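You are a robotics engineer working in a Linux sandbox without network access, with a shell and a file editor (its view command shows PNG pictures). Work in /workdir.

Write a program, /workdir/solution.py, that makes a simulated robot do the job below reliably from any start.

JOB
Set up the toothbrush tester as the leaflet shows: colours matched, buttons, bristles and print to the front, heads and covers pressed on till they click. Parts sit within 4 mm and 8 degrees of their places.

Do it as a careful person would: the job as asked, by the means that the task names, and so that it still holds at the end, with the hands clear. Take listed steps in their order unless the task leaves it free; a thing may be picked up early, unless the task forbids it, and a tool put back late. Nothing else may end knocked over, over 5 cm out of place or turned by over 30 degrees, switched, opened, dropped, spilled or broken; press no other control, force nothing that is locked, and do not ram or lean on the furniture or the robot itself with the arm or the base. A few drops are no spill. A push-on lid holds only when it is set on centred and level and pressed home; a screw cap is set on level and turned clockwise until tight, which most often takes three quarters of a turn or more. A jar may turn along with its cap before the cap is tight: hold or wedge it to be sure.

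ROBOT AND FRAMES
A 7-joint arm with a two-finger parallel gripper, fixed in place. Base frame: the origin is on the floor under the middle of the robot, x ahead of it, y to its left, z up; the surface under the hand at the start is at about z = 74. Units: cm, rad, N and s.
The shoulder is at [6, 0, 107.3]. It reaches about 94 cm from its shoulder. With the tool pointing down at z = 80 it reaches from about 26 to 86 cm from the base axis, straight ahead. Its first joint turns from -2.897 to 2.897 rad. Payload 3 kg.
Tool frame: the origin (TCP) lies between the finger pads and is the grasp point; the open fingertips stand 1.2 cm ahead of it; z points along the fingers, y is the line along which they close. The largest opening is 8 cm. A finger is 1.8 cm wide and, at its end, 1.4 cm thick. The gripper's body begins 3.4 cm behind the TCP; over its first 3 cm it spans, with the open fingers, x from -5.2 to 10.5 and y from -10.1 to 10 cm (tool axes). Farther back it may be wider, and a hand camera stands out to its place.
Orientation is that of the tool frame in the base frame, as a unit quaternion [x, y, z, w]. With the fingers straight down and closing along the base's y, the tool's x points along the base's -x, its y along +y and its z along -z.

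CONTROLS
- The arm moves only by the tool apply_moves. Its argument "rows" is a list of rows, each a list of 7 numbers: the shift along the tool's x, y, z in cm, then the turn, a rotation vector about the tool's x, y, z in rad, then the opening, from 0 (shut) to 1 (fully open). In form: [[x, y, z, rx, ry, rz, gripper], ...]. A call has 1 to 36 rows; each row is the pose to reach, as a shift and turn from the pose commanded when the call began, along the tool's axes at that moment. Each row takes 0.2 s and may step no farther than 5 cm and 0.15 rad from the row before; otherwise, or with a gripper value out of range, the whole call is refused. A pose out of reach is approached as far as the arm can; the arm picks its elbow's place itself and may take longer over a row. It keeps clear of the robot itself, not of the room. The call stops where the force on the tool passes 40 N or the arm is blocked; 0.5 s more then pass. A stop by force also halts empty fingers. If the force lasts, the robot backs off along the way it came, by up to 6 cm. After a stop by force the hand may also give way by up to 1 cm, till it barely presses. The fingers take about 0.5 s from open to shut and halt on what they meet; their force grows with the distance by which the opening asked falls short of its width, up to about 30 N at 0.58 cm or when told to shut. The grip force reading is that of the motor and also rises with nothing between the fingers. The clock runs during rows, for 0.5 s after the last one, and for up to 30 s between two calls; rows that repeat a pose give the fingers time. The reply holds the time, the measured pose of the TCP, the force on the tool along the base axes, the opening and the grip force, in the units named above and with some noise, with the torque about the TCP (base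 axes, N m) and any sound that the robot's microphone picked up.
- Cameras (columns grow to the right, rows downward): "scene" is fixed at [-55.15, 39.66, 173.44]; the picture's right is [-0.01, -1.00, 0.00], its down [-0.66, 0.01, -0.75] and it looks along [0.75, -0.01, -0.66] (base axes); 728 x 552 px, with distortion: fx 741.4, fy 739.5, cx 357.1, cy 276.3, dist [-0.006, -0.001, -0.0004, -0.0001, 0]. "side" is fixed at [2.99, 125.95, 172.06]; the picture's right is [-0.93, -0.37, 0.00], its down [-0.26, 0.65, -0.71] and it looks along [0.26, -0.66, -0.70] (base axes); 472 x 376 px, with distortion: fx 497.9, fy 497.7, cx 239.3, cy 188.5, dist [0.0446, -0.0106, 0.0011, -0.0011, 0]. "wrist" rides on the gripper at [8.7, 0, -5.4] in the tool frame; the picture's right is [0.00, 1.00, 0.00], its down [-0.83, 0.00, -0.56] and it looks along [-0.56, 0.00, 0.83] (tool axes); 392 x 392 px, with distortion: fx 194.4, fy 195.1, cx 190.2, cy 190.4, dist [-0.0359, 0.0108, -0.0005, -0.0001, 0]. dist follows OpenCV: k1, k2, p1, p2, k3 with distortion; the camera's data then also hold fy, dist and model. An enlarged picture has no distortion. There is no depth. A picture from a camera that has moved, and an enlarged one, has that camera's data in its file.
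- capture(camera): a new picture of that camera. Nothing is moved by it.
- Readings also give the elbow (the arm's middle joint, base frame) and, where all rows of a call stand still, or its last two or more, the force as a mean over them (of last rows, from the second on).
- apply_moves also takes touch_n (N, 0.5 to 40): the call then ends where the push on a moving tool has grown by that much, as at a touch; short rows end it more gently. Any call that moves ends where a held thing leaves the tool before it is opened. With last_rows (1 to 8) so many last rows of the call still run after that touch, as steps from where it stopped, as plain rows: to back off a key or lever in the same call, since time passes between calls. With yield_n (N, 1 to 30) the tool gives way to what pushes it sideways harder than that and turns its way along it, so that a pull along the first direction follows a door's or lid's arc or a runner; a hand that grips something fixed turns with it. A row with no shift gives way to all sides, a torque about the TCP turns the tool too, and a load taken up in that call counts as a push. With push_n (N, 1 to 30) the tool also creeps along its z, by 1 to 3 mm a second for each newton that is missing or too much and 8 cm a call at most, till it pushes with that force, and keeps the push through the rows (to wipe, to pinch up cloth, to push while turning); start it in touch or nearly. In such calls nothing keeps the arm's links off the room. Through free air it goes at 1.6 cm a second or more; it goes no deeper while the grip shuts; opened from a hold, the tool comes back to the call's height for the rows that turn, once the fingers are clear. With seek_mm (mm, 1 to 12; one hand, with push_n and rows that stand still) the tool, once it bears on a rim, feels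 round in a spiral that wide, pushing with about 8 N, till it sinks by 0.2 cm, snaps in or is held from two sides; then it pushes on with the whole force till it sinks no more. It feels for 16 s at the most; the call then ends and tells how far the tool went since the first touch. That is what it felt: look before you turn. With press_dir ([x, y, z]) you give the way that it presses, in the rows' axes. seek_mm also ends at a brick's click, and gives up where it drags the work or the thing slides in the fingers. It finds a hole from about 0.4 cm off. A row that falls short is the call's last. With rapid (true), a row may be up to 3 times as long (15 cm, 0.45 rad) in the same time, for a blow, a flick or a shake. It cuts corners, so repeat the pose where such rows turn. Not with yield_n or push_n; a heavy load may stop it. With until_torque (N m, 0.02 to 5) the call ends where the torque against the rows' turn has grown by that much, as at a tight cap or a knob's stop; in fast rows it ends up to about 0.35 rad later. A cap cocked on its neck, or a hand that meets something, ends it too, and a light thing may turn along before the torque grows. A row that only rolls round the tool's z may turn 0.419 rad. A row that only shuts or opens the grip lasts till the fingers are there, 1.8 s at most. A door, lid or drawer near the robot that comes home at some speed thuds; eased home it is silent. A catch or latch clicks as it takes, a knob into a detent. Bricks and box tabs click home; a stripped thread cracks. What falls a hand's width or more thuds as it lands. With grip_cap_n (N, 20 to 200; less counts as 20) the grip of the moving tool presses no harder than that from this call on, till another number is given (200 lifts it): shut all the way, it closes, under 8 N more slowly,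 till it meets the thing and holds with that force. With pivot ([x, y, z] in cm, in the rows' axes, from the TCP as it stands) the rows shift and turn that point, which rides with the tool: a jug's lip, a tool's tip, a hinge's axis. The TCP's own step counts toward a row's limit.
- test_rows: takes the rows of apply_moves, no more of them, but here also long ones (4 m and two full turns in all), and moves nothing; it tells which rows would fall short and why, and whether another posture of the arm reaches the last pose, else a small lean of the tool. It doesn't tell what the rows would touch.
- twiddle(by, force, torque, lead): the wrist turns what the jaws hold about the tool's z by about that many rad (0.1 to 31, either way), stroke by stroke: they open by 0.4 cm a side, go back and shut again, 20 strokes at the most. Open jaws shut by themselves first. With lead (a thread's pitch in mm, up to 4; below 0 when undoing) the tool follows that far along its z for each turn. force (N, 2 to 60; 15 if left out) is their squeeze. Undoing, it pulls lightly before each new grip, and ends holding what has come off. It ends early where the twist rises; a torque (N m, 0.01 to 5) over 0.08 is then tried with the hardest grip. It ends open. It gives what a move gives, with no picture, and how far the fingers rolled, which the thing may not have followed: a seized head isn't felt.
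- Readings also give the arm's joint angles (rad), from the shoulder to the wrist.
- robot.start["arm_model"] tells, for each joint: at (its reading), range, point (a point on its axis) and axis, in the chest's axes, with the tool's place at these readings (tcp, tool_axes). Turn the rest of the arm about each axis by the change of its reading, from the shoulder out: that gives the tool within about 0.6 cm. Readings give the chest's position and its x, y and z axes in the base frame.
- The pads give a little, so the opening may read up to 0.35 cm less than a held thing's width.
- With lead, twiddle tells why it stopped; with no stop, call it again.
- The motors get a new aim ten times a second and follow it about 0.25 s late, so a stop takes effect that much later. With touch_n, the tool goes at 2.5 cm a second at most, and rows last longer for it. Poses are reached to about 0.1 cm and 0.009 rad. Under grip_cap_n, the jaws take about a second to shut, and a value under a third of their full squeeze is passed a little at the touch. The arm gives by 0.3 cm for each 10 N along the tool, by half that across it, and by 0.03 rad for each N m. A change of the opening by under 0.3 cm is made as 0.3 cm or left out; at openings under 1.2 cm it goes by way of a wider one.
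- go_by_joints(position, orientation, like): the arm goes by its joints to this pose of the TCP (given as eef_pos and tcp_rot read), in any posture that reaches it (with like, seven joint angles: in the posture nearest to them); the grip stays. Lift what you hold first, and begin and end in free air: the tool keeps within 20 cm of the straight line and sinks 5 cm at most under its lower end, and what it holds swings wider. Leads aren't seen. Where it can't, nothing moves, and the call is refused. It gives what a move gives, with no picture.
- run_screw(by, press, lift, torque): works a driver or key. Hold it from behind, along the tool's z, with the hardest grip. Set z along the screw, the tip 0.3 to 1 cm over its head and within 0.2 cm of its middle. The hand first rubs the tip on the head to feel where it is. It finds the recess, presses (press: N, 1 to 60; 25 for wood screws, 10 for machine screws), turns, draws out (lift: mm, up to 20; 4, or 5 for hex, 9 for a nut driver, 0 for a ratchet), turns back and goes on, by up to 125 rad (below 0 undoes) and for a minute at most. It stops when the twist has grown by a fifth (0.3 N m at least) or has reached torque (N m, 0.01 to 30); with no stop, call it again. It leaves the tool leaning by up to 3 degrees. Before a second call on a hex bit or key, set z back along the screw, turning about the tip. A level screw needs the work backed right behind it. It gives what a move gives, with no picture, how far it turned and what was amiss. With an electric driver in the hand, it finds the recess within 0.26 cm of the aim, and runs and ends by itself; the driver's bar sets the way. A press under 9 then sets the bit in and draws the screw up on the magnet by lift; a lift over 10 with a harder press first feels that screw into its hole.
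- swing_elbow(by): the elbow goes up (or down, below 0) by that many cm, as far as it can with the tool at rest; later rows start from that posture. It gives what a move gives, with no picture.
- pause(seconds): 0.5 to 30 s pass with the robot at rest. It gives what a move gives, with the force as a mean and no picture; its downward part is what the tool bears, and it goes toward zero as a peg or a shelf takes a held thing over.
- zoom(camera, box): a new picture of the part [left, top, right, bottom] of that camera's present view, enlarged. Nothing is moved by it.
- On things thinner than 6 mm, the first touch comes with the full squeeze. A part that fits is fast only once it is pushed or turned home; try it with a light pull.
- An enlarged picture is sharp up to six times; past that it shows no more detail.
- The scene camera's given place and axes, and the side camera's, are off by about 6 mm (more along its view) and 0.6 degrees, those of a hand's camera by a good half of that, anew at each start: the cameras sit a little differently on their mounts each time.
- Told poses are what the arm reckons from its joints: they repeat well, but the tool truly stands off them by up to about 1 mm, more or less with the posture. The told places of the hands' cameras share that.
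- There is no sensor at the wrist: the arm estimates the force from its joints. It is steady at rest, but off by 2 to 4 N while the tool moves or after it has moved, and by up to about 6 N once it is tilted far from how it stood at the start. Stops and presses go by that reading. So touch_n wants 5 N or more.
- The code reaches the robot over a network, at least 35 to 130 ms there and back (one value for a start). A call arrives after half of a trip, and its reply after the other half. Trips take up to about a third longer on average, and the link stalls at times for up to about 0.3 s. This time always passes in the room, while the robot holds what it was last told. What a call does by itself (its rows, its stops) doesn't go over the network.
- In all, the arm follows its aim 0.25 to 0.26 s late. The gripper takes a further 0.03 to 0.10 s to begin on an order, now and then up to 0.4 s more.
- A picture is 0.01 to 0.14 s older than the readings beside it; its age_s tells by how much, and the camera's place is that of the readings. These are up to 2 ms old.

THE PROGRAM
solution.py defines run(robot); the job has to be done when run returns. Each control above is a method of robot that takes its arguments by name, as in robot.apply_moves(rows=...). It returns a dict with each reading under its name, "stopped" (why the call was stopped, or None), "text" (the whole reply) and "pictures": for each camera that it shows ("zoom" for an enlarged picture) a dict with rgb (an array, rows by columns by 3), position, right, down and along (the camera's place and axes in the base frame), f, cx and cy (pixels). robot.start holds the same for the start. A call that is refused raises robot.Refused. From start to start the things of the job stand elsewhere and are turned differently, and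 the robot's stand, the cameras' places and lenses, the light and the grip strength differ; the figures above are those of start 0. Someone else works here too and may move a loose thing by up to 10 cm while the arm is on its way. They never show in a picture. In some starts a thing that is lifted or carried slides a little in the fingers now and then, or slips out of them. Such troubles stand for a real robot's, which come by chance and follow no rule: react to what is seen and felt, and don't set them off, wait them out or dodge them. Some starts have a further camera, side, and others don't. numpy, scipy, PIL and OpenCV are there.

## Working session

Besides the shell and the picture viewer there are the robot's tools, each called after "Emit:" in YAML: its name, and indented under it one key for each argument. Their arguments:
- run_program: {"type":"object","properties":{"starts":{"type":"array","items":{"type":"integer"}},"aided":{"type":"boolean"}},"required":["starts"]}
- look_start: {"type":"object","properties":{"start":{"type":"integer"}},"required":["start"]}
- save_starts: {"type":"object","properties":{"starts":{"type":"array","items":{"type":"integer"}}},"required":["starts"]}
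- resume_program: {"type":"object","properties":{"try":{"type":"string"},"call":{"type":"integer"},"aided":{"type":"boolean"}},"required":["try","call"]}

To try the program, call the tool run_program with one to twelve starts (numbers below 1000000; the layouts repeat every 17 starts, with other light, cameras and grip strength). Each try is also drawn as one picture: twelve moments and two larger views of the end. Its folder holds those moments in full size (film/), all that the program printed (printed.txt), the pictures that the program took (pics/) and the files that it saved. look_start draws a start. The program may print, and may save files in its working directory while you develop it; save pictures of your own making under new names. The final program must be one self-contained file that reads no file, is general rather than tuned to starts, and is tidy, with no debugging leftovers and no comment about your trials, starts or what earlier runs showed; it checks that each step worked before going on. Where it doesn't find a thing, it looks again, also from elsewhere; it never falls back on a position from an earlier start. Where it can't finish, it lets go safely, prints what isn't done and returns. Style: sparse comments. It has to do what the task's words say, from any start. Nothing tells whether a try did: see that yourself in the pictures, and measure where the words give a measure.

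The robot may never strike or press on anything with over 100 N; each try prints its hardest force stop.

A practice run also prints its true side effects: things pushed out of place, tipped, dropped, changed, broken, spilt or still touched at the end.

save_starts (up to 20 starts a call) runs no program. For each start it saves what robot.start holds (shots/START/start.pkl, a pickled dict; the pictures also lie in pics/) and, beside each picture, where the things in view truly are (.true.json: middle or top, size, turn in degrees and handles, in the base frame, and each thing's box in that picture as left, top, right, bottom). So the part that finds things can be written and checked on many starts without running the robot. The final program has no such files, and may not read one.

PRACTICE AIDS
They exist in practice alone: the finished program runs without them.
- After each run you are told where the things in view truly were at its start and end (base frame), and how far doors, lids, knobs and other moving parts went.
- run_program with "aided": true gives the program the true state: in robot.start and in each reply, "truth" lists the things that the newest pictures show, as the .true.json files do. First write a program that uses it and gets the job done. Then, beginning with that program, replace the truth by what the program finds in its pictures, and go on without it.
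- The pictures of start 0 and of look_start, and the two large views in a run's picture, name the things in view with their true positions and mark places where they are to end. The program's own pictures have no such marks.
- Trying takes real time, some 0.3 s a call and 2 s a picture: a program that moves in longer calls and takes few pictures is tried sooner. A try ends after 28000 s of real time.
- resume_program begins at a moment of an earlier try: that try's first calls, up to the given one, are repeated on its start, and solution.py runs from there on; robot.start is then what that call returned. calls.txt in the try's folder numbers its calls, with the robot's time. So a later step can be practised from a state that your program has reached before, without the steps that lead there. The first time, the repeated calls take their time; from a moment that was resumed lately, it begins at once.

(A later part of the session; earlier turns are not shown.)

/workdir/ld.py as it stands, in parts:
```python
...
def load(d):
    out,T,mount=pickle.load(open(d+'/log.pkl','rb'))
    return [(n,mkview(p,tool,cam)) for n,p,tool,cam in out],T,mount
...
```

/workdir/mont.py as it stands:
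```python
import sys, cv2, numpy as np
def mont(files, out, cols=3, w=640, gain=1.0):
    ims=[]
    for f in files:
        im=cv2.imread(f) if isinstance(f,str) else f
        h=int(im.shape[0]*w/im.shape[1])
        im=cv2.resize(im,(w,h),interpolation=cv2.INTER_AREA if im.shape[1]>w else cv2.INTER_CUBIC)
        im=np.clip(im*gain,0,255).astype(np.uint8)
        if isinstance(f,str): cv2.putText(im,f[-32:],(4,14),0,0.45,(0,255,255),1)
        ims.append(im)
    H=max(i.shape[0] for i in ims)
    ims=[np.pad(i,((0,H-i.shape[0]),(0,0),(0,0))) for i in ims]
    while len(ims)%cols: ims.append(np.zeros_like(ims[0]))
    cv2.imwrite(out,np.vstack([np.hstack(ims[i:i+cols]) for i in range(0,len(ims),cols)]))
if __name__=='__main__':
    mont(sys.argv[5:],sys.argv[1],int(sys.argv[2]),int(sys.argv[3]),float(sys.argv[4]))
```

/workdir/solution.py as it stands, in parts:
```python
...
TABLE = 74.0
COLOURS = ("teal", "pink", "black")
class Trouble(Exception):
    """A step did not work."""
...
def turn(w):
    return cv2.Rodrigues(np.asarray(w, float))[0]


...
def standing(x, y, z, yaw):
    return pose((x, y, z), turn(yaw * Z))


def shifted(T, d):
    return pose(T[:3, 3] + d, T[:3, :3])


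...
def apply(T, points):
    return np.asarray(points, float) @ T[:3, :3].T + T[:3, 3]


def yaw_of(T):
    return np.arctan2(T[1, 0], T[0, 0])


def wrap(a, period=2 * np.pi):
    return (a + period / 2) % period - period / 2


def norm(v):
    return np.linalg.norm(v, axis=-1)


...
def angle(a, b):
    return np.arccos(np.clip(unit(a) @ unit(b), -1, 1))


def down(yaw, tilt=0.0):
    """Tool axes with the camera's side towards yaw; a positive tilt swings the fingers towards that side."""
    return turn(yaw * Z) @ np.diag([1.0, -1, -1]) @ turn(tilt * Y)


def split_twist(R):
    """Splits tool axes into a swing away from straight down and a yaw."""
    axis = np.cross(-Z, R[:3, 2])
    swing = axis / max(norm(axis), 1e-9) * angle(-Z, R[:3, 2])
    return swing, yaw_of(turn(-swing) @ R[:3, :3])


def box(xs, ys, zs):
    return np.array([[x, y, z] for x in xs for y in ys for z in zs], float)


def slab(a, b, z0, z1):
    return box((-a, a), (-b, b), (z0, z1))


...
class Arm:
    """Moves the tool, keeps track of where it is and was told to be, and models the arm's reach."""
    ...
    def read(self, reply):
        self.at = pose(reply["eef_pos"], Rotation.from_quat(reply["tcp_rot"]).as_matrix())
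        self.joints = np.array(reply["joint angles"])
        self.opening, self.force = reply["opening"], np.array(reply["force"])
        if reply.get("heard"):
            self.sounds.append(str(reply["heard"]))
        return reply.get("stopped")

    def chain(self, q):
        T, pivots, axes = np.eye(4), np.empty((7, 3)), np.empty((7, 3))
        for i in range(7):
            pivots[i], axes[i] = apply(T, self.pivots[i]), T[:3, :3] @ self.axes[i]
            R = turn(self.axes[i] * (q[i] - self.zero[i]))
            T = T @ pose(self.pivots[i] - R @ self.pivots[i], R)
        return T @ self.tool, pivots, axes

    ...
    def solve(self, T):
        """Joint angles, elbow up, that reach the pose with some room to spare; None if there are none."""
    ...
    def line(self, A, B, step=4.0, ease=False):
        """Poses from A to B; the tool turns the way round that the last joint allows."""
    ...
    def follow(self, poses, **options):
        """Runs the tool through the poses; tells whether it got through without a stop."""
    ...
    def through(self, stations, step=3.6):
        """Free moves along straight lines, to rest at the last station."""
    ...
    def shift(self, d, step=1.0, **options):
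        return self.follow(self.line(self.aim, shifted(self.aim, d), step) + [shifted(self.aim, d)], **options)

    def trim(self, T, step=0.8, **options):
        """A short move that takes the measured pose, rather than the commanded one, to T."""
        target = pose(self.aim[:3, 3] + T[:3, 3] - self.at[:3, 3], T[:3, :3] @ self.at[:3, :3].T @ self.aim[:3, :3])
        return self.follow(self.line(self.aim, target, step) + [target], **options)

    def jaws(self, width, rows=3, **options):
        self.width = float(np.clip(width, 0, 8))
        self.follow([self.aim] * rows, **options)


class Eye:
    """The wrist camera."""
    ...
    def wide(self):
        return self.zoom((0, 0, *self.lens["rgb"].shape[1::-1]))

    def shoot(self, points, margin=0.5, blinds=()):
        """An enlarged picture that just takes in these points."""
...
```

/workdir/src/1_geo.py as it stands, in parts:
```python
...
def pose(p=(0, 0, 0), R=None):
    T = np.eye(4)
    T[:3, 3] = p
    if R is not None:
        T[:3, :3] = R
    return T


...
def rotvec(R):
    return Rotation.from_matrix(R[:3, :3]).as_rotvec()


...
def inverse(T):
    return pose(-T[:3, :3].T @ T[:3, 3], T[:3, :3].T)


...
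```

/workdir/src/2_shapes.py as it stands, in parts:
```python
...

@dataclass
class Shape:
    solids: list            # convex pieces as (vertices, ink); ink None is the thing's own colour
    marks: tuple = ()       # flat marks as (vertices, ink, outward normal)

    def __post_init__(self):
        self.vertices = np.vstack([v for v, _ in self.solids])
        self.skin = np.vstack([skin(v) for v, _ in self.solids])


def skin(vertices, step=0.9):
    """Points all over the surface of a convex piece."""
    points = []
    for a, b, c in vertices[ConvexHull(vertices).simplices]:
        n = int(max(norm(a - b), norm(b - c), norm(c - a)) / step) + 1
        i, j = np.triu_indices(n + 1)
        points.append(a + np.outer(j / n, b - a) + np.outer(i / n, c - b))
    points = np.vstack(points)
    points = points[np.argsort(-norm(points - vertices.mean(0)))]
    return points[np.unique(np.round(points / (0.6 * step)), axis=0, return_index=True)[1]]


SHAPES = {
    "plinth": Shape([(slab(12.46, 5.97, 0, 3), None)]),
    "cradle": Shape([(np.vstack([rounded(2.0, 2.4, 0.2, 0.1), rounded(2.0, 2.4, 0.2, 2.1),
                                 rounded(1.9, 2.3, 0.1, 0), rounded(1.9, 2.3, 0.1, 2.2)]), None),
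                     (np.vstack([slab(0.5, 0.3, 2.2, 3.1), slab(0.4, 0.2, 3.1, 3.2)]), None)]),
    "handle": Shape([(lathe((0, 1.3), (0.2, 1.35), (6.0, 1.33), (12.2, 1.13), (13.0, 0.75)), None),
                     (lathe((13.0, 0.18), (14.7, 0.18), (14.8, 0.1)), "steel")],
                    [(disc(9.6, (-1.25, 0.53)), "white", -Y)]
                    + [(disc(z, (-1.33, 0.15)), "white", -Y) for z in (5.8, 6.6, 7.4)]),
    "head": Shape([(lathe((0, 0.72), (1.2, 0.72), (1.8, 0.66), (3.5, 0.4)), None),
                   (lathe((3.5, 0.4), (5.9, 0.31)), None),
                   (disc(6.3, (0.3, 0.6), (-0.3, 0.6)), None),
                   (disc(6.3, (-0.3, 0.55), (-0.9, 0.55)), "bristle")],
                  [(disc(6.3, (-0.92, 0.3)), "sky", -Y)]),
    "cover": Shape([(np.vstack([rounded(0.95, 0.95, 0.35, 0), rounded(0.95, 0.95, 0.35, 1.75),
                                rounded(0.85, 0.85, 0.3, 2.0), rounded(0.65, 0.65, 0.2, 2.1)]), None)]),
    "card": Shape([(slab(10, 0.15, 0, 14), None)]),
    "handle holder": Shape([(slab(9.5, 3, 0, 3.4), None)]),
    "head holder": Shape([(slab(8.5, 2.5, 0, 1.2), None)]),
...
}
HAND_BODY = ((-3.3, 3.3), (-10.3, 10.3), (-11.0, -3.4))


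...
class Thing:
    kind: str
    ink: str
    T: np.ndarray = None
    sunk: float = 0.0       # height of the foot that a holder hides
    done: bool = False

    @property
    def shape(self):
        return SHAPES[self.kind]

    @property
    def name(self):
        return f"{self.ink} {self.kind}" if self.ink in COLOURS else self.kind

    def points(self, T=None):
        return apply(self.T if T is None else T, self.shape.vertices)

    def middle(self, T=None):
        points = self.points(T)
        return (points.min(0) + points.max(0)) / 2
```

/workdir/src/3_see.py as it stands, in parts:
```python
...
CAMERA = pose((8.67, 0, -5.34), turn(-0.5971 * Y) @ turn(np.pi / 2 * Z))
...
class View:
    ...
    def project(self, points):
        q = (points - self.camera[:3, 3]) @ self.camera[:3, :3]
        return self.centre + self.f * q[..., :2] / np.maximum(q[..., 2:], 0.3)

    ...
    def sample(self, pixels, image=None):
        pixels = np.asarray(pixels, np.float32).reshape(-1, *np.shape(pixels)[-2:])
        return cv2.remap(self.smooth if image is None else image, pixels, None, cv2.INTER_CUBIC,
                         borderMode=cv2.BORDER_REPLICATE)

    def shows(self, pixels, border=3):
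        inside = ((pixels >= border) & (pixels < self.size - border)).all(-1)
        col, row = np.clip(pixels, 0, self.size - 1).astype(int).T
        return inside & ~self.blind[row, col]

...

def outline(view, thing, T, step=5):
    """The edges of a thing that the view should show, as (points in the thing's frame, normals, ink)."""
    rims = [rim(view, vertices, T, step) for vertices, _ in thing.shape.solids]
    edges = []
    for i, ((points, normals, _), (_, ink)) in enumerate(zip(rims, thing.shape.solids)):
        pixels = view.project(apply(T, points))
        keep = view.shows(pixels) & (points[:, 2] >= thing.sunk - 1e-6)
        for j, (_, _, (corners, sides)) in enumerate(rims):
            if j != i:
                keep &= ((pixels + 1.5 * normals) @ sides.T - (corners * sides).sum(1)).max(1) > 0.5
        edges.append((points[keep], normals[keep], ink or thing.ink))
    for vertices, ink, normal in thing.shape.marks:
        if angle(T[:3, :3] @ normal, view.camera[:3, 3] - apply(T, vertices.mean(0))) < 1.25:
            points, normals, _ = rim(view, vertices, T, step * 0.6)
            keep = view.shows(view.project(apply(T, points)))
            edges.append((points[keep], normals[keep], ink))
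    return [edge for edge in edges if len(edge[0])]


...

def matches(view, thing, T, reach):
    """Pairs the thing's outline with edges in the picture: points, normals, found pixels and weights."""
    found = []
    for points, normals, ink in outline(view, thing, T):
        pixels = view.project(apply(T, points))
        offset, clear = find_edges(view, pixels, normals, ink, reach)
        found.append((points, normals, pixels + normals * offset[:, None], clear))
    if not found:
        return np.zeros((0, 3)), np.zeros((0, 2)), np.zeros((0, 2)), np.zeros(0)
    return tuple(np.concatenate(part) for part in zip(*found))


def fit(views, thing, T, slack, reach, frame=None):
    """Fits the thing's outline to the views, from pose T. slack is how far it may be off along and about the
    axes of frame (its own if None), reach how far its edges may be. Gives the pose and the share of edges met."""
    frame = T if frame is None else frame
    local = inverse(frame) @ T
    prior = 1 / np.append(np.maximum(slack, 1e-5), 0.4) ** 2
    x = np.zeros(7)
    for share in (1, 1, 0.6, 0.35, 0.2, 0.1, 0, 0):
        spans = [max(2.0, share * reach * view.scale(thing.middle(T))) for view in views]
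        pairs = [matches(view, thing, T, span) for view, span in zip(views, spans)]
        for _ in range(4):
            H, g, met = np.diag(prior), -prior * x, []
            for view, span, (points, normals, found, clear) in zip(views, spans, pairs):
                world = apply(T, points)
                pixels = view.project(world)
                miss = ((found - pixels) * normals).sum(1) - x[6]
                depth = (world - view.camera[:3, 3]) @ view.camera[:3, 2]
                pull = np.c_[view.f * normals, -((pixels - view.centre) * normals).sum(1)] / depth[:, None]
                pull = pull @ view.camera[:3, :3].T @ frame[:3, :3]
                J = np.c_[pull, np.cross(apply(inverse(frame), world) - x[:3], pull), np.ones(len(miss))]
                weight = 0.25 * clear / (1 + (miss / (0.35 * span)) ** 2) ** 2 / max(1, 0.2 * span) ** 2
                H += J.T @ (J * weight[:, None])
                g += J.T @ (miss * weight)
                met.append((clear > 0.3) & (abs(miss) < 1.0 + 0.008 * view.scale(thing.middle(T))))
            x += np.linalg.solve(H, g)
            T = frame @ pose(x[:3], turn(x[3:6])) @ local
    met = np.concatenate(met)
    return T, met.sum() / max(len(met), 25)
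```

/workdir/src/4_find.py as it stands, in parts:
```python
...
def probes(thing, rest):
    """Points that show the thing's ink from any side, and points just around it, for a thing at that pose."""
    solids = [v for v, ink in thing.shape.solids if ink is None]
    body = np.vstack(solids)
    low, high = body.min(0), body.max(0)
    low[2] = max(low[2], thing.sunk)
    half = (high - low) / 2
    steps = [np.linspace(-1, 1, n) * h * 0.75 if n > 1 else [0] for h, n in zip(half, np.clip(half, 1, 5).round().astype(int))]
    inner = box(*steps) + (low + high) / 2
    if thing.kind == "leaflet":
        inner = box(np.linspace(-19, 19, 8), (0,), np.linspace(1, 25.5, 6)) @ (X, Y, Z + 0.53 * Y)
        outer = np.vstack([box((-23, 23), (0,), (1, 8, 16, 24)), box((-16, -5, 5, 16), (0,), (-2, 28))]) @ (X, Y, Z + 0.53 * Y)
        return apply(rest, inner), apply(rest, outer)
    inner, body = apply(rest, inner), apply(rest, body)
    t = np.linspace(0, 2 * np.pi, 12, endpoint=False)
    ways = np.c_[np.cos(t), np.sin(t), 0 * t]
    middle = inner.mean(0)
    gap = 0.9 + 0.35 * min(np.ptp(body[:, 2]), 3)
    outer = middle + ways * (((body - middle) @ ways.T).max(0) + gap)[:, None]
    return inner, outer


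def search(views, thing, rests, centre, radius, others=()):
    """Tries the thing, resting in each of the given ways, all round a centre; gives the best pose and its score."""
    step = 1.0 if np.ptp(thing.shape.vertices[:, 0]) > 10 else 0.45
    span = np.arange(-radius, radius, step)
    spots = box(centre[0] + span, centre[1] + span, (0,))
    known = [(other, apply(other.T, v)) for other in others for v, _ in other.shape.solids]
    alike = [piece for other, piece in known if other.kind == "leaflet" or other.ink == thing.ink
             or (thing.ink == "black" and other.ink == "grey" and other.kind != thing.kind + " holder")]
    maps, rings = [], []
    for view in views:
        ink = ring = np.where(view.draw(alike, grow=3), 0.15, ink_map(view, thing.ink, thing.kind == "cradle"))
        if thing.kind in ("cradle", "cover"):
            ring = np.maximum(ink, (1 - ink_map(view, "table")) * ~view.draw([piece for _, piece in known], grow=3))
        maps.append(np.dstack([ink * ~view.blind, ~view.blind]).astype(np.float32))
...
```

View /workdir/v/a.png

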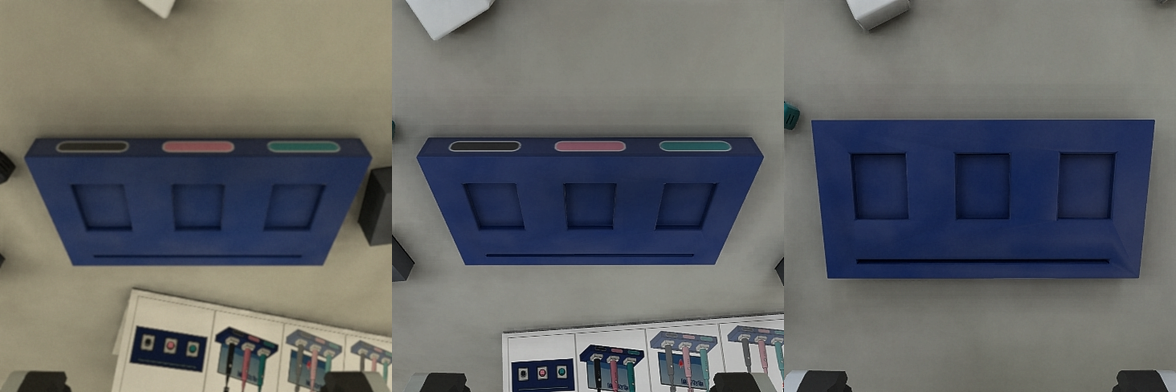

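```bash
cd /workdir; cat > t2.py <<'E'
from ld import *
for s in range(17):
    st=pickle.load(open(f'shots/{s}/start.pkl','rb')); p=st['pictures']['wrist']
    at=pose(st['eef_pos'],Rotation.from_quat(st['tcp_rot']).as_matrix()); C=inverse(at)@pose(p['position'],np.stack([p['right'],p['down'],p['along']],1))
    print(s,st['eef_pos'],st['tcp_rot'],C[:3,3],np.degrees(rotvec(inverse(CAMERA)@C)).round(2),round(p['f']),p['rgb'].shape[:2],np.array(st['chest position']),list(st['pictures']))
print(p['right'],p['position'],st.keys())
E
python t2.py; sed -n 1,12p runs/010_start3/calls.txt | cut -c1-250; cat runs/010_start3/out.txt | head -5
```

```text
0 [45.56, 22.16, 101.85] [0.0, 1.0, 0.0, 0.0] [ 8.71  0.04 -5.33] [ 0.   -0.1   0.03] 194 (392, 392) [  0.01  -0.   107.3 ] ['scene', 'wrist', 'side']
1 [40.55, 12.19, 107.33] [0.0, 1.0, 0.0, 0.001] [ 8.649  0.07  -5.347] [ 0.18 -0.01 -0.  ] 194 (392, 392) [ -0.01   0.   107.27] ['scene', 'wrist', 'side']
2 [41.47, 25.27, 99.95] [0.0, 1.0, 0.001, 0.001] [ 8.739  0.011 -5.337] [-0.07 -0.05  0.02] 194 (392, 392) [ -0.    -0.   107.29] ['scene', 'wrist', 'side']
3 [46.66, 25.54, 103.86] [0.0, 1.0, 0.0, 0.0] [ 8.65  0.08 -5.35] [ 0.06 -0.11  0.01] 194 (392, 392) [ -0.01  -0.02 107.29] ['scene', 'wrist', 'side']
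4 [38.17, 40.94, 106.99] [0.001, 1.0, 0.0, 0.0] [ 8.71  -0.037 -5.31 ] [-0.04 -0.06  0.01] 194 (392, 392) [  0.01  -0.02 107.29] ['scene', 'wrist', 'side']
5 [13.83, 41.69, 105.39] [-0.001, 1.0, 0.0, 0.0] [ 8.7   -0.063 -5.36 ] [-0.06 -0.09  0.11] 194 (392, 392) [ -0.01  -0.   107.3 ] ['scene', 'wrist', 'side']
6 [6.23, 49.56, 105.56] [0.0, 1.0, 0.0, 0.0] [ 8.64 -0.06 -5.31] [-0.04  0.02  0.03] 194 (392, 392) [  0.01   0.   107.3 ] ['scene', 'wrist', 'side']
7 [39.08, 12.66, 107.63] [-0.001, 1.0, -0.001, 0.001] [ 8.719 -0.053 -5.337] [0.04 0.01 0.05] 194 (392, 392) [ -0.    -0.02 107.3 ] ['scene', 'wrist', 'side']
8 [38.23, 37.06, 107.31] [0.0, 1.0, 0.0, 0.0] [ 8.69  0.   -5.35] [-0.06 -0.   -0.04] 194 (392, 392) [ -0.     0.02 107.27] ['scene', 'wrist', 'side']
9 [8.83, -40.57, 100.34] [0.0, 1.0, 0.0, 0.0] [ 8.61 -0.04 -5.33] [-0.02  0.11  0.02] 194 (392, 392) [ -0.    -0.02 107.3 ] ['scene', 'wrist', 'side']
10 [38.72, 40.39, 100.75] [0.0, 1.0, 0.0, 0.0] [ 8.62  0.06 -5.33] [ 0.12 -0.05 -0.  ] 194 (392, 392) [ -0.   -0.  107.3] ['scene', 'wrist', 'side']
11 [35.19, 33.41, 108.86] [0.0, 1.0, 0.0, 0.0] [ 8.75 -0.01 -5.31] [-0.04  0.06 -0.03] 194 (392, 392) [ -0.01   0.   107.3 ] ['scene', 'wrist', 'side']
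12 [15.12, 35.74, 105.77] [0.0, 1.0, 0.0, 0.0] [ 8.62  0.04 -5.33] [ 0.03 -0.12  0.01] 194 (392, 392) [ -0.01  -0.01 107.29] ['scene', 'wrist', 'side']
13 [46.6, 27.7, 99.55] [0.0, 1.0, 0.0, -0.001] [ 8.751  0.01  -5.333] [-0.1  -0.13 -0.  ] 194 (392, 392) [ -0.01  -0.02 107.32] ['scene', 'wrist', 'side']
14 [32.4, -32.27, 107.92] [0.0, 1.0, 0.0, 0.0] [ 8.62  0.08 -5.32] [-0.02 -0.05  0.02] 194 (392, 392) [  0.02  -0.   107.29] ['scene', 'wrist', 'side']
15 [36.28, 42.63, 108.64] [0.0, 1.0, 0.0, 0.0] [ 8.71 -0.05 -5.32] [-0.02  0.04 -0.03] 194 (392, 392) [ -0.01   0.   107.3 ] ['scene', 'wrist', 'side']
16 [45.29, -3.35, 100.96] [0.0, 1.0, 0.0, 0.0] [ 8.71 -0.04 -5.36] [ 0.05  0.02 -0.06] 194 (392, 392) [  0.01   0.01 107.28] ['scene', 'wrist', 'side']
[-0.001  1.    -0.   ] [ 36.58  -3.39 106.32] dict_keys(['stopped', 'text', 'time_s', 'eef_pos', 'tcp_rot', 'force', 'torque', 'opening', 'finger_force', 'joint angles', 'elbow', 'chest position', 'chest axes', 'pictures', 'arm_model'])
1 0.1 s capture
2 1.5 s apply_moves
3 4.9 s apply_moves
4 4.9 s zoom
5 6.7 s apply_moves
6 6.8 s zoom
7 11.6 s apply_moves
8 11.6 s zoom
9 19.2 s apply_moves
10 19.3 s zoom
11 22.1 s apply_moves
12 22.1 s zoom
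[32.143 40.178 76.5  ]
True
32.97503662109375 40.00030517578125 11.623826026916504 24.521930694580078 -0.7825290067970517
True [0.77  0.272 0.183 1.97  0.014 1.271 0.161] [0.939 0.267 0.003 1.972 0.06  1.271 0.125] [35.95 42.95 95.84]
True [ 0.756 -0.089  0.147  2.4    0.318  0.848  1.4  ] [ 0.895 -0.088  0.008  2.4    0.302  0.845  1.411] [33.53 39.54 99.16]
```

```bash
cd /workdir; python - <<'E'
s=open('src/2_shapes.py').read()
s=s.replace('''        self.skin = np.vstack([skin(v) for v, _ in self.solids])
''','''        self.skin = np.vstack([skin(v) for v, _ in self.solids])
        self.planes = [np.unique(ConvexHull(v).equations.round(4), axis=0) for v, _ in self.solids]
''')
s=s.replace('''    "plinth": Shape([(slab(12.46, 5.97, 0, 3), None)]),''','''    "plinth": Shape([(slab(12.46, 5.97, 0, 3), None)],
                    [(slab(2.09, 2.49, 3, 3) + (u, -1.2, 0), "black", Z) for u in POCKETS]
                    + [(slab(10.08, 0.22, 3, 3) + (0, 4.6, 0), "black", Z)]),''')
s=s.replace("SHAPES = {","POCKETS = (-7.8, 0.0, 7.8)\nSHAPES = {")
s=s.replace('''HAND_BODY = ((-3.3, 3.3), (-10.3, 10.3), (-11.0, -3.4))
''','')
s=s.replace('''    sunk: float = 0.0       # height of the foot that a holder hides
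    done: bool = False
''','''    base: "Thing" = None    # what it belongs on
    seat: tuple = None      # its place there
    done: bool = False
''')
s+='''
    def pieces(self):
        return [apply(self.T, vertices) for vertices, _ in self.shape.solids]

    def hides(self, eye, points):
        """Which of the points lie behind this thing, seen from the eye."""
        eye, points = apply(inverse(self.T), eye), apply(inverse(self.T), points)
        hidden = np.zeros(len(points), bool)
        for planes in self.shape.planes:
            start, end = planes[:, :3] @ eye + planes[:, 3] - 0.12, points @ planes[:, :3].T + planes[:, 3] - 0.12
            t = start / np.where(abs(start - end) < 1e-9, 1e-9, start - end)
            enter, leave = np.where(start > 0, t, 0).max(1), np.where((start <= 0) & (end > 0), t, 1).min(1)
            hidden |= (enter < leave) & ~((start > 0) & (end > 0)).any(1)
        return hidden
'''
open('src/2_shapes.py','w').write(s)

s=open('src/3_see.py').read()
s=s.replace('''def outline(view, thing, T, step=5):''','''def outline(view, thing, T, others=(), step=5):''')
s=s.replace("keep = view.shows(pixels) & (points[:, 2] >= thing.sunk - 1e-6)","keep = view.shows(pixels)")
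s=s.replace('''    return [edge for edge in edges if len(edge[0])]
''','''    for other in others:
        seen = [~other.hides(view.camera[:3, 3], apply(T, points)) for points, _, _ in edges]
        edges = [(points[keep], normals[keep], ink) for (points, normals, ink), keep in zip(edges, seen)]
    return [edge for edge in edges if len(edge[0])]


def in_front(view, thing, T, others):
    """Those of the other things that may hide some of this one."""
    pixels = view.project(thing.points(T))
    low, high = pixels.min(0) - 15, pixels.max(0) + 15
    spans = [(other, view.project(other.points())) for other in others if other is not thing]
    return [other for other, span in spans if (span.max(0) > low).all() and (span.min(0) < high).all()]
''')
s=s.replace("def matches(view, thing, T, reach):","def matches(view, thing, T, reach, others=()):").replace("in outline(view, thing, T):","in outline(view, thing, T, others):")
a=s.index("def fit(")
s=s[:a]+'''@dataclass
class Fit:
    T: np.ndarray
    met: int        # points of the outline that lie on an edge in the pictures
    missed: int

    @property
    def share(self):
        return self.met / max(self.met + self.missed, 25)


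def fit(views, thing, T, slack, reach, others=(), frame=None):
    """Fits the thing's outline to the views, from pose T. slack is how far it may be off along and about the
    axes of frame (by default the room's axes at its middle), and reach how far its edges may be."""
    frame = pose(thing.middle(T)) if frame is None else frame
    local = inverse(frame) @ T
    prior = 1 / np.append(np.maximum(slack, 1e-5), 0.4) ** 2
    scales = [max(view.scale(thing.middle(T)), 0) for view in views]
    screens = [in_front(view, thing, T, others) for view in views]
    x = np.zeros(7)
    for share in (1, 1, 0.6, 0.35, 0.2, 0.1, 0, 0):
        spans = [np.clip(share * reach * scale, 2, 70) for scale in scales]
        pairs = [matches(view, thing, T, span, screen) for view, span, screen in zip(views, spans, screens)]
        for _ in range(4):
            H, g, met = np.diag(prior), -prior * x, []
            for view, span, scale, (points, normals, found, clear) in zip(views, spans, scales, pairs):
                world = apply(T, points)
                pixels = view.project(world)
                miss = ((found - pixels) * normals).sum(1) - x[6]
                depth = (world - view.camera[:3, 3]) @ view.camera[:3, 2]
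                pull = np.c_[view.f * normals, -((pixels - view.centre) * normals).sum(1)] / depth[:, None]
                pull = pull @ view.camera[:3, :3].T @ frame[:3, :3]
                J = np.c_[pull, np.cross(apply(inverse(frame), world) - x[:3], pull), np.ones(len(miss))]
                weight = 0.25 * clear / (1 + (miss / (0.35 * span)) ** 2) ** 2 / max(1, 0.2 * span) ** 2
                H += J.T @ (J * weight[:, None])
                g += J.T @ (miss * weight)
                met.append((clear > 0.3) & (abs(miss) < 1.0 + 0.012 * scale))
            x += np.linalg.solve(H, g)
            T = frame @ pose(x[:3], turn(x[3:6])) @ local
    met = np.concatenate(met)
    return Fit(T, int(met.sum()), int((~met).sum()))


def best_fit(views, thing, starts, *settings, **options):
    fits = [fit(views, thing, T, *settings, **options) for T in starts]
    return max(fits, key=lambda found: found.met - found.missed)
'''
open('src/3_see.py','w').write(s)

s=open('src/4_find.py').read()
s=s.replace('''    low[2] = max(low[2], thing.sunk)
''','''    low[2] += 0.2 * high[2]
''')
s=s.replace("[(other, apply(other.T, v)) for other in others for v, _ in other.shape.solids]","[(other, piece) for other in others for piece in other.pieces()]")
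open('src/4_find.py','w').write(s)
E
cat > src/7_plan.py <<'E'

# ---------------------------------------------------------------- planning

HOVER = 6.0
SYMMETRY = {"cradle": 2, "cover": 4}


@dataclass(eq=False)
class Grasp:
    T: np.ndarray       # the tool's pose in the thing's frame
    width: float
    cost: float


def grasps(points, yaws, tilts, width, cost=0.0):
    return [Grasp(pose(point, down(yaw, tilt)), width, cost + 0.05 * k)
            for k, point in enumerate(points) for yaw in yaws for tilt in tilts]


FRONT, BACK = -np.pi / 2, np.pi / 2
TILTS = (0, -0.25, 0.25, -0.5, 0.5)
GRASPS = {
    "cradle": grasps([(0, 0, 2.2), (0, 0, 2.55)], (FRONT, BACK), TILTS + (-0.8, 0.8), 4.0)
    + grasps([(0, 0, 2.2), (0, 0, 2.55)], (0, np.pi), TILTS + (-0.8, 0.8), 4.8, 0.03),
    "handle": [grasp for aside in (0, -0.5, 0.5, -1, 1, -1.57, 1.57, -2.3, 2.3, 3.14)
               for grasp in grasps([(0, 0, 12)], [FRONT + aside], TILTS, 2.35, 0.3 * abs(aside))],
    "head": grasps([(0, 0, 4.9)], [FRONT], TILTS, 0.9) + grasps([(0, 0, 4.9)], [BACK], TILTS, 0.9, 0.3),
    "cover": grasps([(0, 0, 1.6), (0, 0, 1.9)], (FRONT, BACK, 0, np.pi), TILTS, 1.9),
    "card": [grasp for side in (-1, 1) for way in (-1, 1) for grasp in
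             grasps([(9.1 * side, 0, 13.1)], [0 if way > 0 else np.pi], -side * way * np.arange(0.75, 1.3, 0.1), 0.3)],
}


def hand_boxes(opening):
    """Lowest and highest (x, |y|, z) of boxes round the hand, in the tool frame. The first three are a finger."""
    h = opening / 2
    return np.array([[(-0.95, h, -1.1), (0.95, h + 1.45, 1.22)],
                     [(-1.1, h + 0.4, -2.0), (1.1, h + 2.2, -0.6)],
                     [(-1.3, h + 0.4, -3.4), (1.3, h + 2.9, -2.0)],
                     [(-3.3, -3.3, -11), (3.3, 10.3, -3.4)],
                     [(-5.3, -2.3, -9), (10.6, 2.3, -3.4)],
                     [(-5.5, -5.5, -30), (5.5, 5.5, -11)]])


def box_gap(points, low, high):
    if not len(points):
        return np.inf
    out = np.maximum(low - points, points - high)
    return (norm(np.maximum(out, 0)) + np.minimum(out.max(1), 0)).min()


class Room:
    """Knows the things on the table, and finds grasps and paths that keep clear of them."""

    def __init__(self, arm):
        self.arm = arm
        self.things = []

    def known(self, *but):
        return [thing for thing in self.things if thing.T is not None and thing not in but]

    def surfaces(self, *but):
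        return np.vstack([np.zeros((1, 3))] + [apply(thing.T, thing.shape.skin) for thing in self.known(*but)])

    def clearance(self, T, opening, surfaces, load=None):
        """The least gap from the hand, or from a load (thing, its pose in the tool frame), to these surfaces
        and the table. The fingers count as 0.3 cm thinner."""
        local = apply(inverse(T), surfaces[norm(surfaces - T[:3, 3]) < 34])
        folded = np.c_[local[:, 0], abs(local[:, 1]), local[:, 2]]
        gaps = []
        for i, (low, high) in enumerate(hand_boxes(opening)):
            lowest = apply(T, box(*zip(low * (1, 0, 1) - high * Y, high)))[:, 2].min()
            gaps.append(min(box_gap(folded, low, high), lowest - TABLE) + 0.3 * (i < 3))
        if load:
            thing, grip = load
            corners = thing.shape.vertices
            gaps += [box_gap(apply(inverse(grip), local), corners.min(0), corners.max(0)),
                     thing.points(T @ grip)[:, 2].min() - TABLE]
        return min(gaps)

    def reachable(self, T, surfaces):
        joints = self.arm.solve(T)
        if joints is None:
            return False
        pivots = self.arm.chain(joints)[1]
        forearm = np.linspace(pivots[3], pivots[5], 8)
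        return forearm[:, 2].min() > TABLE + 8 and all(norm(surfaces - point).min() > 8 for point in forearm)

    def usable(self, part, T, grasp, surfaces):
        """Whether the hand can come down on the part, were it at T, with this grasp."""
        tool, opening = T @ grasp.T, grasp.width + 1.6
        own = apply(inverse(grasp.T), part.shape.skin)
        if min(box_gap(np.c_[own[:, 0], abs(own[:, 1]), own[:, 2]], *b) for b in hand_boxes(opening)[3:]) < 0.45:
            return False
        return (all(self.clearance(shifted(tool, rise * Z), opening, surfaces) > 0.45 for rise in (0, 1.5, 3.5, HOVER))
                and all(self.reachable(shifted(tool, rise * Z), surfaces) for rise in (0, HOVER)))

    def link(self, part, source, targets, memory):
        """The best grasp that serves both at the source pose and at one of the target poses, with that target."""
        surfaces = self.surfaces(part)

        def lean(T, grasp):
            return angle(T[:3, :3] @ grasp.T[:3, 2], -Z)

        def cost(choice):
            grasp, target = choice
            tool = target @ grasp.T
            askew = abs(wrap(split_twist(tool)[1] - self.arm.bearing(tool) - np.pi))
            return grasp.cost + lean(source, grasp) ** 2 + lean(target, grasp) ** 2 + 0.04 * askew

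        def usable(T, grasp):
            key = T.tobytes(), id(grasp)
            if key not in memory:
                memory[key] = self.usable(part, T, grasp, surfaces)
            return memory[key]

        choices = [(grasp, target) for grasp in GRASPS[part.kind] for target in targets
                   if max(lean(source, grasp), lean(target, grasp)) < 1.3]
        for grasp, target in sorted(choices, key=cost):
            if usable(source, grasp) and usable(target, grasp):
                return grasp, target
        return None

    def path(self, goal, opening, load=None):
        """Stations that lead up, across and down to the goal."""
        arm, start = self.arm, self.arm.aim
        surfaces = self.surfaces(*(load or ())[:1])
        ends = [min(1.5, self.clearance(T, opening, surfaces, load) - 0.15) for T in (start, goal)]
        near = norm(goal[:2, 3] - start[:2, 3]) < 3
        needs = ends[0], min(ends) if near else 2.0, ends[1]
        heights = np.r_[start[2, 3], goal[2, 3], np.arange(TABLE + 8, TABLE + 60, 2.5)]
        for height in sorted(heights, key=lambda z: abs(z - start[2, 3]) + abs(z - goal[2, 3]) - 0.1 * z):
            stations = [shifted(T, (height - T[2, 3]) * Z) for T in (start, goal)] + [goal]
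            legs = [arm.line(A, B, 2.0) for A, B in zip([start] + stations, stations)]
            if (all(self.clearance(T, opening, surfaces, load) >= needs[k] for k in (1, 2, 0) for T in legs[k])
                    and all(self.reachable(T, surfaces) for T in legs[1][::-3] + [goal])):
                return stations
        return None
E
cat > src/8_job.py <<'E'

# ---------------------------------------------------------------- the job

ENTRY = {"cradle": 0.7, "handle": 1.0, "head": 1.8, "cover": 1.8, "card": 2.0}     # how deep a part goes on
STORED = {"handle": 0.6, "head": 1.2, "card": 0.4}      # height of its foot in its holder
FLAT = (1.5, 1.5, 0, 0, 0, 0.2)


class Job:
    def __init__(self, robot):
        self.arm = Arm(robot)
        self.eye = Eye(self.arm)
        self.room = Room(self.arm)
        self.held = self.grip = None
        self.plinth, self.leaflet = Thing("plinth", "blue"), Thing("leaflet", "white")
        self.holders = {kind: Thing(name + " holder", "grey")
                        for kind, name in (("handle", "handle"), ("head", "head"), ("card", "poster"))}
        self.parts = {kind: [Thing(kind, ink) for ink in COLOURS] for kind in ("handle", "head", "cover")}
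        self.parts = {"cradle": [Thing("cradle", "white") for _ in POCKETS], **self.parts,
                      "card": [Thing("card", "sky", base=self.plinth, seat=(0, 4.6, 1.0))]}
        self.steps = sum(self.parts.values(), [])
        self.room.things = [self.plinth, self.leaflet, *self.holders.values(), *self.steps]

    # ------------------------------------------------------------ moving

    def go(self, goal):
        load = self.held and (self.held, self.grip)
        stations = self.room.path(goal, max(self.arm.opening, self.arm.width), load)
        if stations is None:
            return False
        arrived = self.arm.through(stations)
        self.check_grip()
        if not arrived:
            raise Trouble("the arm was stopped on its way")
        return True

    def check_grip(self):
        if self.held and self.arm.opening < 0.4 * self.grasp.width:
            part, self.held = self.held, None
            part.T = None
            raise Trouble(f"the {part.name} slipped out")

    def view_from(self, target, yaw, elevation, distance):
        station = self.eye.station(target, yaw, elevation, distance)
        surfaces = self.room.surfaces(self.held)
        return self.room.clearance(station, 8, surfaces, self.held and (self.held, self.grip)) > 2 and self.go(station)

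    # ------------------------------------------------------------ looking round

    def seek(self, views, thing, centre, radius, least=0.3):
        """Looks for a standing thing round a centre and, if it is there, notes its pose."""
        turns = {"handle": 1, "head": 1, "cover": 3, "cradle": 6}.get(thing.kind, 22)
        period = {"cover": np.pi / 2, "cradle": np.pi / 2}.get(thing.kind, np.pi)
        across = np.arctan2(centre[1], centre[0]) - np.pi / 2
        yaws = across + wrap(np.arange(turns) * period / turns, period)
        rests = [standing(0, 0, TABLE + STORED.get(thing.kind, 0), yaw) for yaw in yaws]
        others = self.room.known(thing, self.held)
        T, score = search(views, thing, rests, centre, radius, others)
        thing.T = None
        if score > least:
            found = best_fit(views, thing, self.likenesses(thing, T), FLAT, 3 if thing is self.leaflet else 1.5, others)
            if found.share > 0.4:
                thing.T = found.T
        return thing.T is not None

    def likenesses(self, thing, T):
        """The turns of a thing that look much alike."""
        count, period = {"cradle": (2, np.pi), "handle": (8, 2 * np.pi), "head": (8, 2 * np.pi)}.get(thing.kind, (1, 0))
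        return [T @ standing(0, 0, 0, k * period / count) for k in range(count)]

    def find_plinth(self):
        views = []
        for swing in (0, 0.7, -0.7, 1.4, -1.4, 2.1, -2.1):
            bearing = np.clip(self.first_bearing + swing, -2.2, 2.2)
            middle = np.array([55 * np.cos(bearing), 55 * np.sin(bearing), TABLE])
            if self.view_from(middle, bearing + np.pi, 1.35, 46):
                views.append(self.eye.wide())
                if self.seek(views[-1:], self.plinth, middle, 45, 0.5):
                    return
        raise Trouble("the plinth was not found")

    def overview(self, wider=False):
        """Wide pictures of the table round the plinth."""
        T, front = self.plinth.T, yaw_of(self.plinth.T) + FRONT
        spots = [((-36, 0, 0), 1.33, 44), ((-14, 0, 0), 1.33, 42), ((0, 29, 13), 0.75, 52), ((10, 0, 0), 1.33, 42),
                 ((30, 0, 0), 1.33, 44)]
        if wider:
            spots += [((u, v, 0), 1.2, 45) for u, v in ((48, -5), (25, 18), (0, 12), (-25, 18), (-50, 5), (0, -12))]
        views = []
        for target, elevation, distance in spots:
            if self.view_from(apply(T, target), front, elevation, distance):
                views.append(self.eye.wide())
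        return views

    def calibrate(self):
        top, front = apply(self.plinth.T, 3 * Z), yaw_of(self.plinth.T) + FRONT
        views = []
        for aside, elevation, distance in ((0, 1.5, 27), (-1.5, 1.35, 30), (1.4, 1.35, 30), (0.8, 1.0, 29),
                                           (-0.7, 1.1, 36), (0, 0.85, 28)):
            if self.view_from(top, front + aside, elevation, distance):
                views.append(self.eye.shoot(self.plinth.points(), 1.0))
        if len(views) < 4 or self.eye.calibrate(views, self.plinth) > 0.4:
            raise Trouble("the camera could not be calibrated")
        return views

    def read_labels(self, view):
        """Gives each colour the pocket whose label shows it."""
        spots = [view.project(apply(self.plinth.T, box(u + np.linspace(-1.5, 1.5, 7), (-6,), (1.3, 1.5, 1.7))))
                 for u in POCKETS]
        labels = np.log([np.median(view.sample(pixels)[0], 0) + 3 for pixels in spots])
        redness = labels[:, 0] - labels[:, 1]
        teal, black, pink = np.argsort(redness)
        if min(redness[pink] - redness[black], redness[black] - redness[teal]) < 0.2:
            return False
        self.pockets = {"teal": POCKETS[teal], "pink": POCKETS[pink], "black": POCKETS[black]}
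        for ink, cradle, handle, head, cover in zip(COLOURS, *list(self.parts.values())[:4]):
            cradle.base, cradle.seat = self.plinth, (self.pockets[ink], -1.2, 2.3)
            handle.base, handle.seat = cradle, (0, 0, 2.2)
            head.base, head.seat = handle, (0, 0, 13.0)
            cover.base, cover.seat = head, (0, -0.3, 5.1)
        return True

    def take_stock(self, views):
        """Finds the holders and all parts that are still loose."""
        centre = self.plinth.T[:3, 3]
        loose = [part for part in self.steps if not part.done and part is not self.held]
        for part in loose:
            part.T = None
        self.seek(views, self.leaflet, centre, 60)
        for kind in ("card", "handle", "head", "cradle", "cover"):
            holder = self.holders.get(kind)
            first = True
            for part in sorted((part for part in loose if part.kind == kind), key=lambda part: part.ink != "pink"):
                if first or not (holder and holder.T is not None and self.seek(views, part, holder.T[:3, 3], 8, 0.25)):
                    self.seek(views, part, centre, 65)
                if first and holder and part.T is not None:
                    self.seek(views, holder, part.T[:3, 3], 8)
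                    first = False
        return [part for part in loose if part.T is None]

    def prepare(self):
        self.first_bearing = self.arm.bearing(self.arm.at)
        self.arm.through([shifted(self.arm.at, max(0, TABLE + 40 - self.arm.at[2, 3]) * Z)])
        self.find_plinth()
        views = self.overview()
        self.seek(views, self.leaflet, self.plinth.T[:3, 3], 60)
        close = self.calibrate()
        if not self.read_labels(close[-1]):
            raise Trouble("the labels could not be read")
        for view in views:
            view.camera = view.tool @ self.eye.mount
        if self.take_stock(views):
            self.take_stock(views + self.overview(True))

    def survey(self):
        self.arm.through([shifted(self.arm.at, 3 * Z)])
        if self.take_stock(self.overview()):
            self.take_stock(self.overview(True))

    # ------------------------------------------------------------ looking closely

    def sight(self, thing, slack, reach, starts=None):
        """Measures a thing's pose anew in an enlarged picture; tells whether it was where it should be."""
        view = self.eye.shoot(thing.points(), reach)
        if self.held:
            self.held.T = self.arm.at @ self.grip
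        found = best_fit([view], thing, starts or [thing.T], slack, reach, self.room.known())
        if found.share > 0.5:
            thing.T = found.T
        return found.share > 0.5

    def sight_held(self):
        """Measures how the part sits between the fingers."""
        part, tool = self.held, self.arm.at
        view = self.eye.shoot(part.points(tool @ self.grip), 0.8)
        slack = (0.5, 0.1, 0.6, 0.015, 0.1, 0.1 if part.kind in ("handle", "head") else 0.015)
        found = fit([view], part, tool @ self.grip, slack, 0.5, self.room.known(), frame=tool)
        if found.share > 0.5:
            self.grip = inverse(tool) @ found.T
        part.T = tool @ self.grip
        return found.share > 0.5

    # ------------------------------------------------------------ handling parts

    def goal(self, part):
        yaw = yaw_of(part.base.T if part.kind == "cover" else self.plinth.T)
        return standing(*apply(part.base.T, part.seat), yaw)

    def goals(self, part):
        count = SYMMETRY.get(part.kind, 1)
        return [self.goal(part) @ standing(0, 0, 0, 2 * np.pi * k / count) for k in range(count)]

    def take(self, part):
        arm = self.arm
        if part.T is None:
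            raise Trouble(f"the {part.name} was not found")
        for _ in range(3):
            choice = self.room.link(part, part.T, self.goals(part), {})
            if choice is None:
                raise Trouble(f"there is no way to take the {part.name}")
            self.grasp, target = choice
            self.twist = inverse(self.goal(part)) @ target
            arm.width = min(self.grasp.width + 2.0, 8)
            if not self.go(shifted(part.T @ self.grasp.T, HOVER * Z)):
                raise Trouble(f"there is no way to the {part.name}")
            believed = part.T
            if not self.sight(part, FLAT, 0.6, self.likenesses(part, part.T)):
                raise Trouble(f"the {part.name} is not where it was")
            change = inverse(believed) @ part.T
            if norm(change[:3, 3]) < 0.6 and norm(rotvec(change)) < 0.2:
                break
        tool = part.T @ self.grasp.T
        arm.trim(shifted(tool, (HOVER - 0.5) * Z))
        if not arm.trim(tool, 0.5, touch_n=9):
            arm.shift(HOVER * Z)
            raise Trouble(f"the hand met something at the {part.name}")
        arm.jaws(0, 5)
        if abs(arm.opening + 0.06 - self.grasp.width) > 0.25:
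            arm.jaws(self.grasp.width + 2.0)
            arm.shift(HOVER * Z)
            raise Trouble(f"the fingers did not close on the {part.name}")
        self.held, self.grip = part, inverse(self.grasp.T)
        arm.shift(HOVER * Z, 0.8)
        self.check_grip()
        self.sight_held()

    def tool_at(self, part, rise):
        return shifted(self.goal(part) @ self.twist, rise * Z) @ inverse(self.grip)

    def short_of(self, part):
        return (self.arm.at @ self.grip)[2, 3] - self.goal(part)[2, 3]

    def aim(self, part):
        slack = {"plinth": (0.3, 0.3, 0, 0, 0, 0.01), "cradle": (0.1, 0.1, 0, 0, 0, 0.02),
                 "handle": (0.2, 0.2, 0, 0.015, 0.015, 0.03), "head": (0.3, 0.3, 0, 0.01, 0.01, 0.08)}[part.base.kind]
        self.sight_held()
        if not self.sight(part.base, slack, 0.5):
            raise Trouble(f"the {part.base.name} is not where it was")

    def mount(self, part):
        arm, entry = self.arm, ENTRY[part.kind]
        if not self.go(self.tool_at(part, HOVER)):
            raise Trouble(f"there is no way to bring the {part.name}")
        self.aim(part)
        arm.trim(self.tool_at(part, entry + 1.2))
        self.aim(part)
        arm.trim(self.tool_at(part, entry + 0.35), 0.4)
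        arm.sounds.clear()
        arm.trim(self.tool_at(part, -0.4), 0.12, touch_n=11)
        self.check_grip()
        if part.kind in ("head", "cover") and self.short_of(part) < 0.6:
            for _ in range(8):
                if arm.sounds or arm.force[2] > 32:
                    break
                arm.shift(-0.2 * Z, 0.07)
        seated = self.short_of(part) < 0.3 and (part.kind not in ("head", "cover") or arm.sounds)
        if not seated:
            arm.shift((entry + 2) * Z, 0.4)
            raise Trouble(f"the {part.name} did not go home")
        arm.follow([shifted(arm.aim, (arm.at[2, 3] - arm.aim[2, 3]) * Z)])
        arm.jaws(self.grasp.width + 1.6, 4)
        self.held = None
        part.T, part.done = self.goal(part), True
        arm.shift(HOVER * Z, 0.8)
        if not self.sight(part, (0.3, 0.3, 0, 0.01, 0.01, 0.05), 0.4):
            print("unsure of", part.name)

    def work(self):
        self.prepare()
        for part in self.steps:
            for _ in range(3):
                try:
                    if self.held is not part:
                        self.take(part)
                    self.mount(part)
                    break
                except Trouble as trouble:
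                    print(trouble)
                    if not self.held:
                        self.survey()
            else:
                return


def run(robot):
    Job(robot).work()
E
cat > dev.py <<'E'

# ---- development harness
import sys, pickle, traceback, time as _time
_run=run
def _tt(tr):
    KIND={'brush cradle':('cradle','white'),'back card':('card','sky'),'tester plinth':('plinth','blue'),'leaflet':('leaflet','white')}
    out=[]
    for t in tr:
        n=t['name']; w=n.split(); kind,ink=KIND.get(n) or ((n,'grey') if 'holder' in n else (w[-1],w[0])); out.append((kind,ink,t))
    return out
def run(robot):
    global fit
    sys.stdout=open('out.txt','w',buffering=1); np.set_printoptions(precision=2,suppress=True,linewidth=200)
    S=dict(truth=[],n=0,t=0,views=[],fits=[],last={})
    class R:
        start=robot.start; Refused=robot.Refused
        def __getattr__(self,name):
            f=getattr(robot,name)
            def g(**k):
                r=f(**k); S['n']+=1; S['t']=r.get('time_s',S['t'])
                if r.get('truth'):
                    S['truth']=_tt(r['truth'])
                    for kind,ink,t in S['truth']:
                        if kind=='cradle': continue
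                        o=S['last'].get(t['name']); S['last'][t['name']]=t
                        if o and not (S['job'].held and (S['job'].held.kind,S['job'].held.ink)==(kind,ink)) and norm(np.array(o['centre'])-t['centre'])>0.8: print(f"   !! {t['name']} {o['centre']} {o['yaw']} -> {t['centre']} {t['yaw']} tilt {t['tilt']}")
                if name=='apply_moves' and (r['stopped'] or r.get('heard') or len(set(k)-{'rows'})): print(f"   [{S['n']}] {({a:b for a,b in k.items() if a!='rows'})} z {r['eef_pos'][2]} F {r['force']} op {r['opening']} {str(r['stopped'])[:90]} {r.get('heard','')}")
                return r
            return g
    z0=Eye.zoom
    def zoom(self,*a,**k):
        v=z0(self,*a,**k); v.id=len(S['views']); v.truth=S['truth']; v.call=S['n']
        S['views'].append(dict(rgb=v.rgb.astype(np.uint8),f=v.f,cx=v.centre[0],cy=v.centre[1],tool=v.tool,at=self.arm.at.copy(),camera=v.camera,opening=self.arm.opening,truth=S['truth'],call=S['n'])); return v
    Eye.zoom=zoom
    f0=fit
    def fit(views,thing,T,slack,reach,others=(),frame=None):
        r=f0(views,thing,T,slack,reach,others,frame)
        S['fits'].append(dict(views=[v.id for v in views],kind=thing.kind,ink=thing.ink,T0=T,T=r.T,share=r.share,slack=slack,reach=reach,frame=frame,others=[(o.kind,o.ink,o.T) for o in others if o is not thing]))
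        return r
    def err(thing,T=None):
        T=thing.T if T is None else T
        if T is None: return 'None'
        c=[t for k,i,t in S['truth'] if (k,i)==(thing.kind,thing.ink)]
        m=apply(T,(thing.shape.vertices.min(0)+thing.shape.vertices.max(0))/2)
        if not c: return f'{m}'
        t=min(c,key=lambda t:norm(t['centre']-m)); per={'cradle':np.pi,'cover':np.pi/2}.get(thing.kind,2*np.pi)
        return f"err {m-t['centre']} yaw {np.degrees(wrap(yaw_of(T)-np.radians(t['yaw']),per)):.1f} tilt {np.degrees(angle(T[:3,2],Z)):.1f}/{t['tilt']}"
    def trace(cls,name,after=None,before=None):
        f=getattr(cls,name)
        def g(self,*a,**k):
            if before: print(before(self,*a))
            n=len(S['fits']); r=f(self,*a,**k)
            if after: print(after(self,r,*a),'share %.2f v%s'%(max([x['share'] for x in S['fits'][n:]]),S['fits'][-1]['views'][-1]) if len(S['fits'])>n else '')
            return r
        setattr(cls,name,g)
    trace(Job,'seek',lambda s,r,v,t,*a:f'  seek {t.name} {err(t)}')
    trace(Job,'sight',lambda s,r,t,*a:f'  sight {t.name} {r} {err(t)}')
    trace(Job,'sight_held',lambda s,r:f"  held {r} slip {(s.grip@s.grasp.T)[:3,3]} {np.degrees(rotvec(s.grip@s.grasp.T))} {err(s.held)}")
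    trace(Job,'take',lambda s,r,p:f'  grasp {s.grasp.T[:3,3]} yaw {np.degrees(split_twist(s.grasp.T)[1]):.0f} lean {angle(s.grasp.T[:3,2],-Z):.2f} opening {s.arm.opening}',lambda s,p:f"TAKE {p.name} call {S['n']} t {S['t']}")
    trace(Job,'mount',None,lambda s,p:f"MOUNT {p.name} call {S['n']} t {S['t']}")
    trace(Job,'short_of',lambda s,r,p:f'  short {r:.2f} F {s.arm.force}')
    trace(Eye,'calibrate',lambda s,r,*a:f'  calibrate {r:.2f} {s.mount[:3,3]-CAMERA[:3,3]} {np.degrees(rotvec(inverse(CAMERA)@s.mount))} {err(a[1])}')
    i0=Job.__init__
    def init(self,r): S['job']=self; i0(self,r)
    Job.__init__=init
    try: (globals().get('experiment') or _run)(R())
    except Exception: traceback.print_exc(file=sys.stdout)
    j=S['job']; print('END calls',S['n'],'t',S['t'],'done',sum(p.done for p in j.steps))
    pickle.dump((S['views'],S['fits'],j.eye.mount),open('log.pkl','wb'))
    sys.stdout.close(); sys.stdout=sys.__stdout__
E
cat > mk.sh <<'E'
cd /workdir; cat src/*.py dev.py $1 > solution.py; python -m pyflakes solution.py 2>/dev/null | grep -v "redefinition\|imported but"; python -c "import ast;ast.parse(open('/workdir/solution.py').read())"
E
cat > x1.py <<'E'
def experiment(robot):
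    j=Job(robot); j.steps_all=j.steps; j.prepare()
    for part in j.steps[:-1]:
        j.take(part); j.mount(part)
E
sh mk.sh x1.py; python -c "from ld import *; print({k:len(v) for k,v in GRASPS.items()},{k:len(v.skin) for k,v in SHAPES.items()})"
```

```text
{'cradle': 56, 'handle': 50, 'head': 10, 'cover': 40, 'card': 24} {'plinth': 1936, 'cradle': 253, 'handle': 259, 'head': 108, 'cover': 89, 'card': 799, 'handle holder': 952, 'head holder': 544, 'poster holder': 974, 'leaflet': 5618}
```

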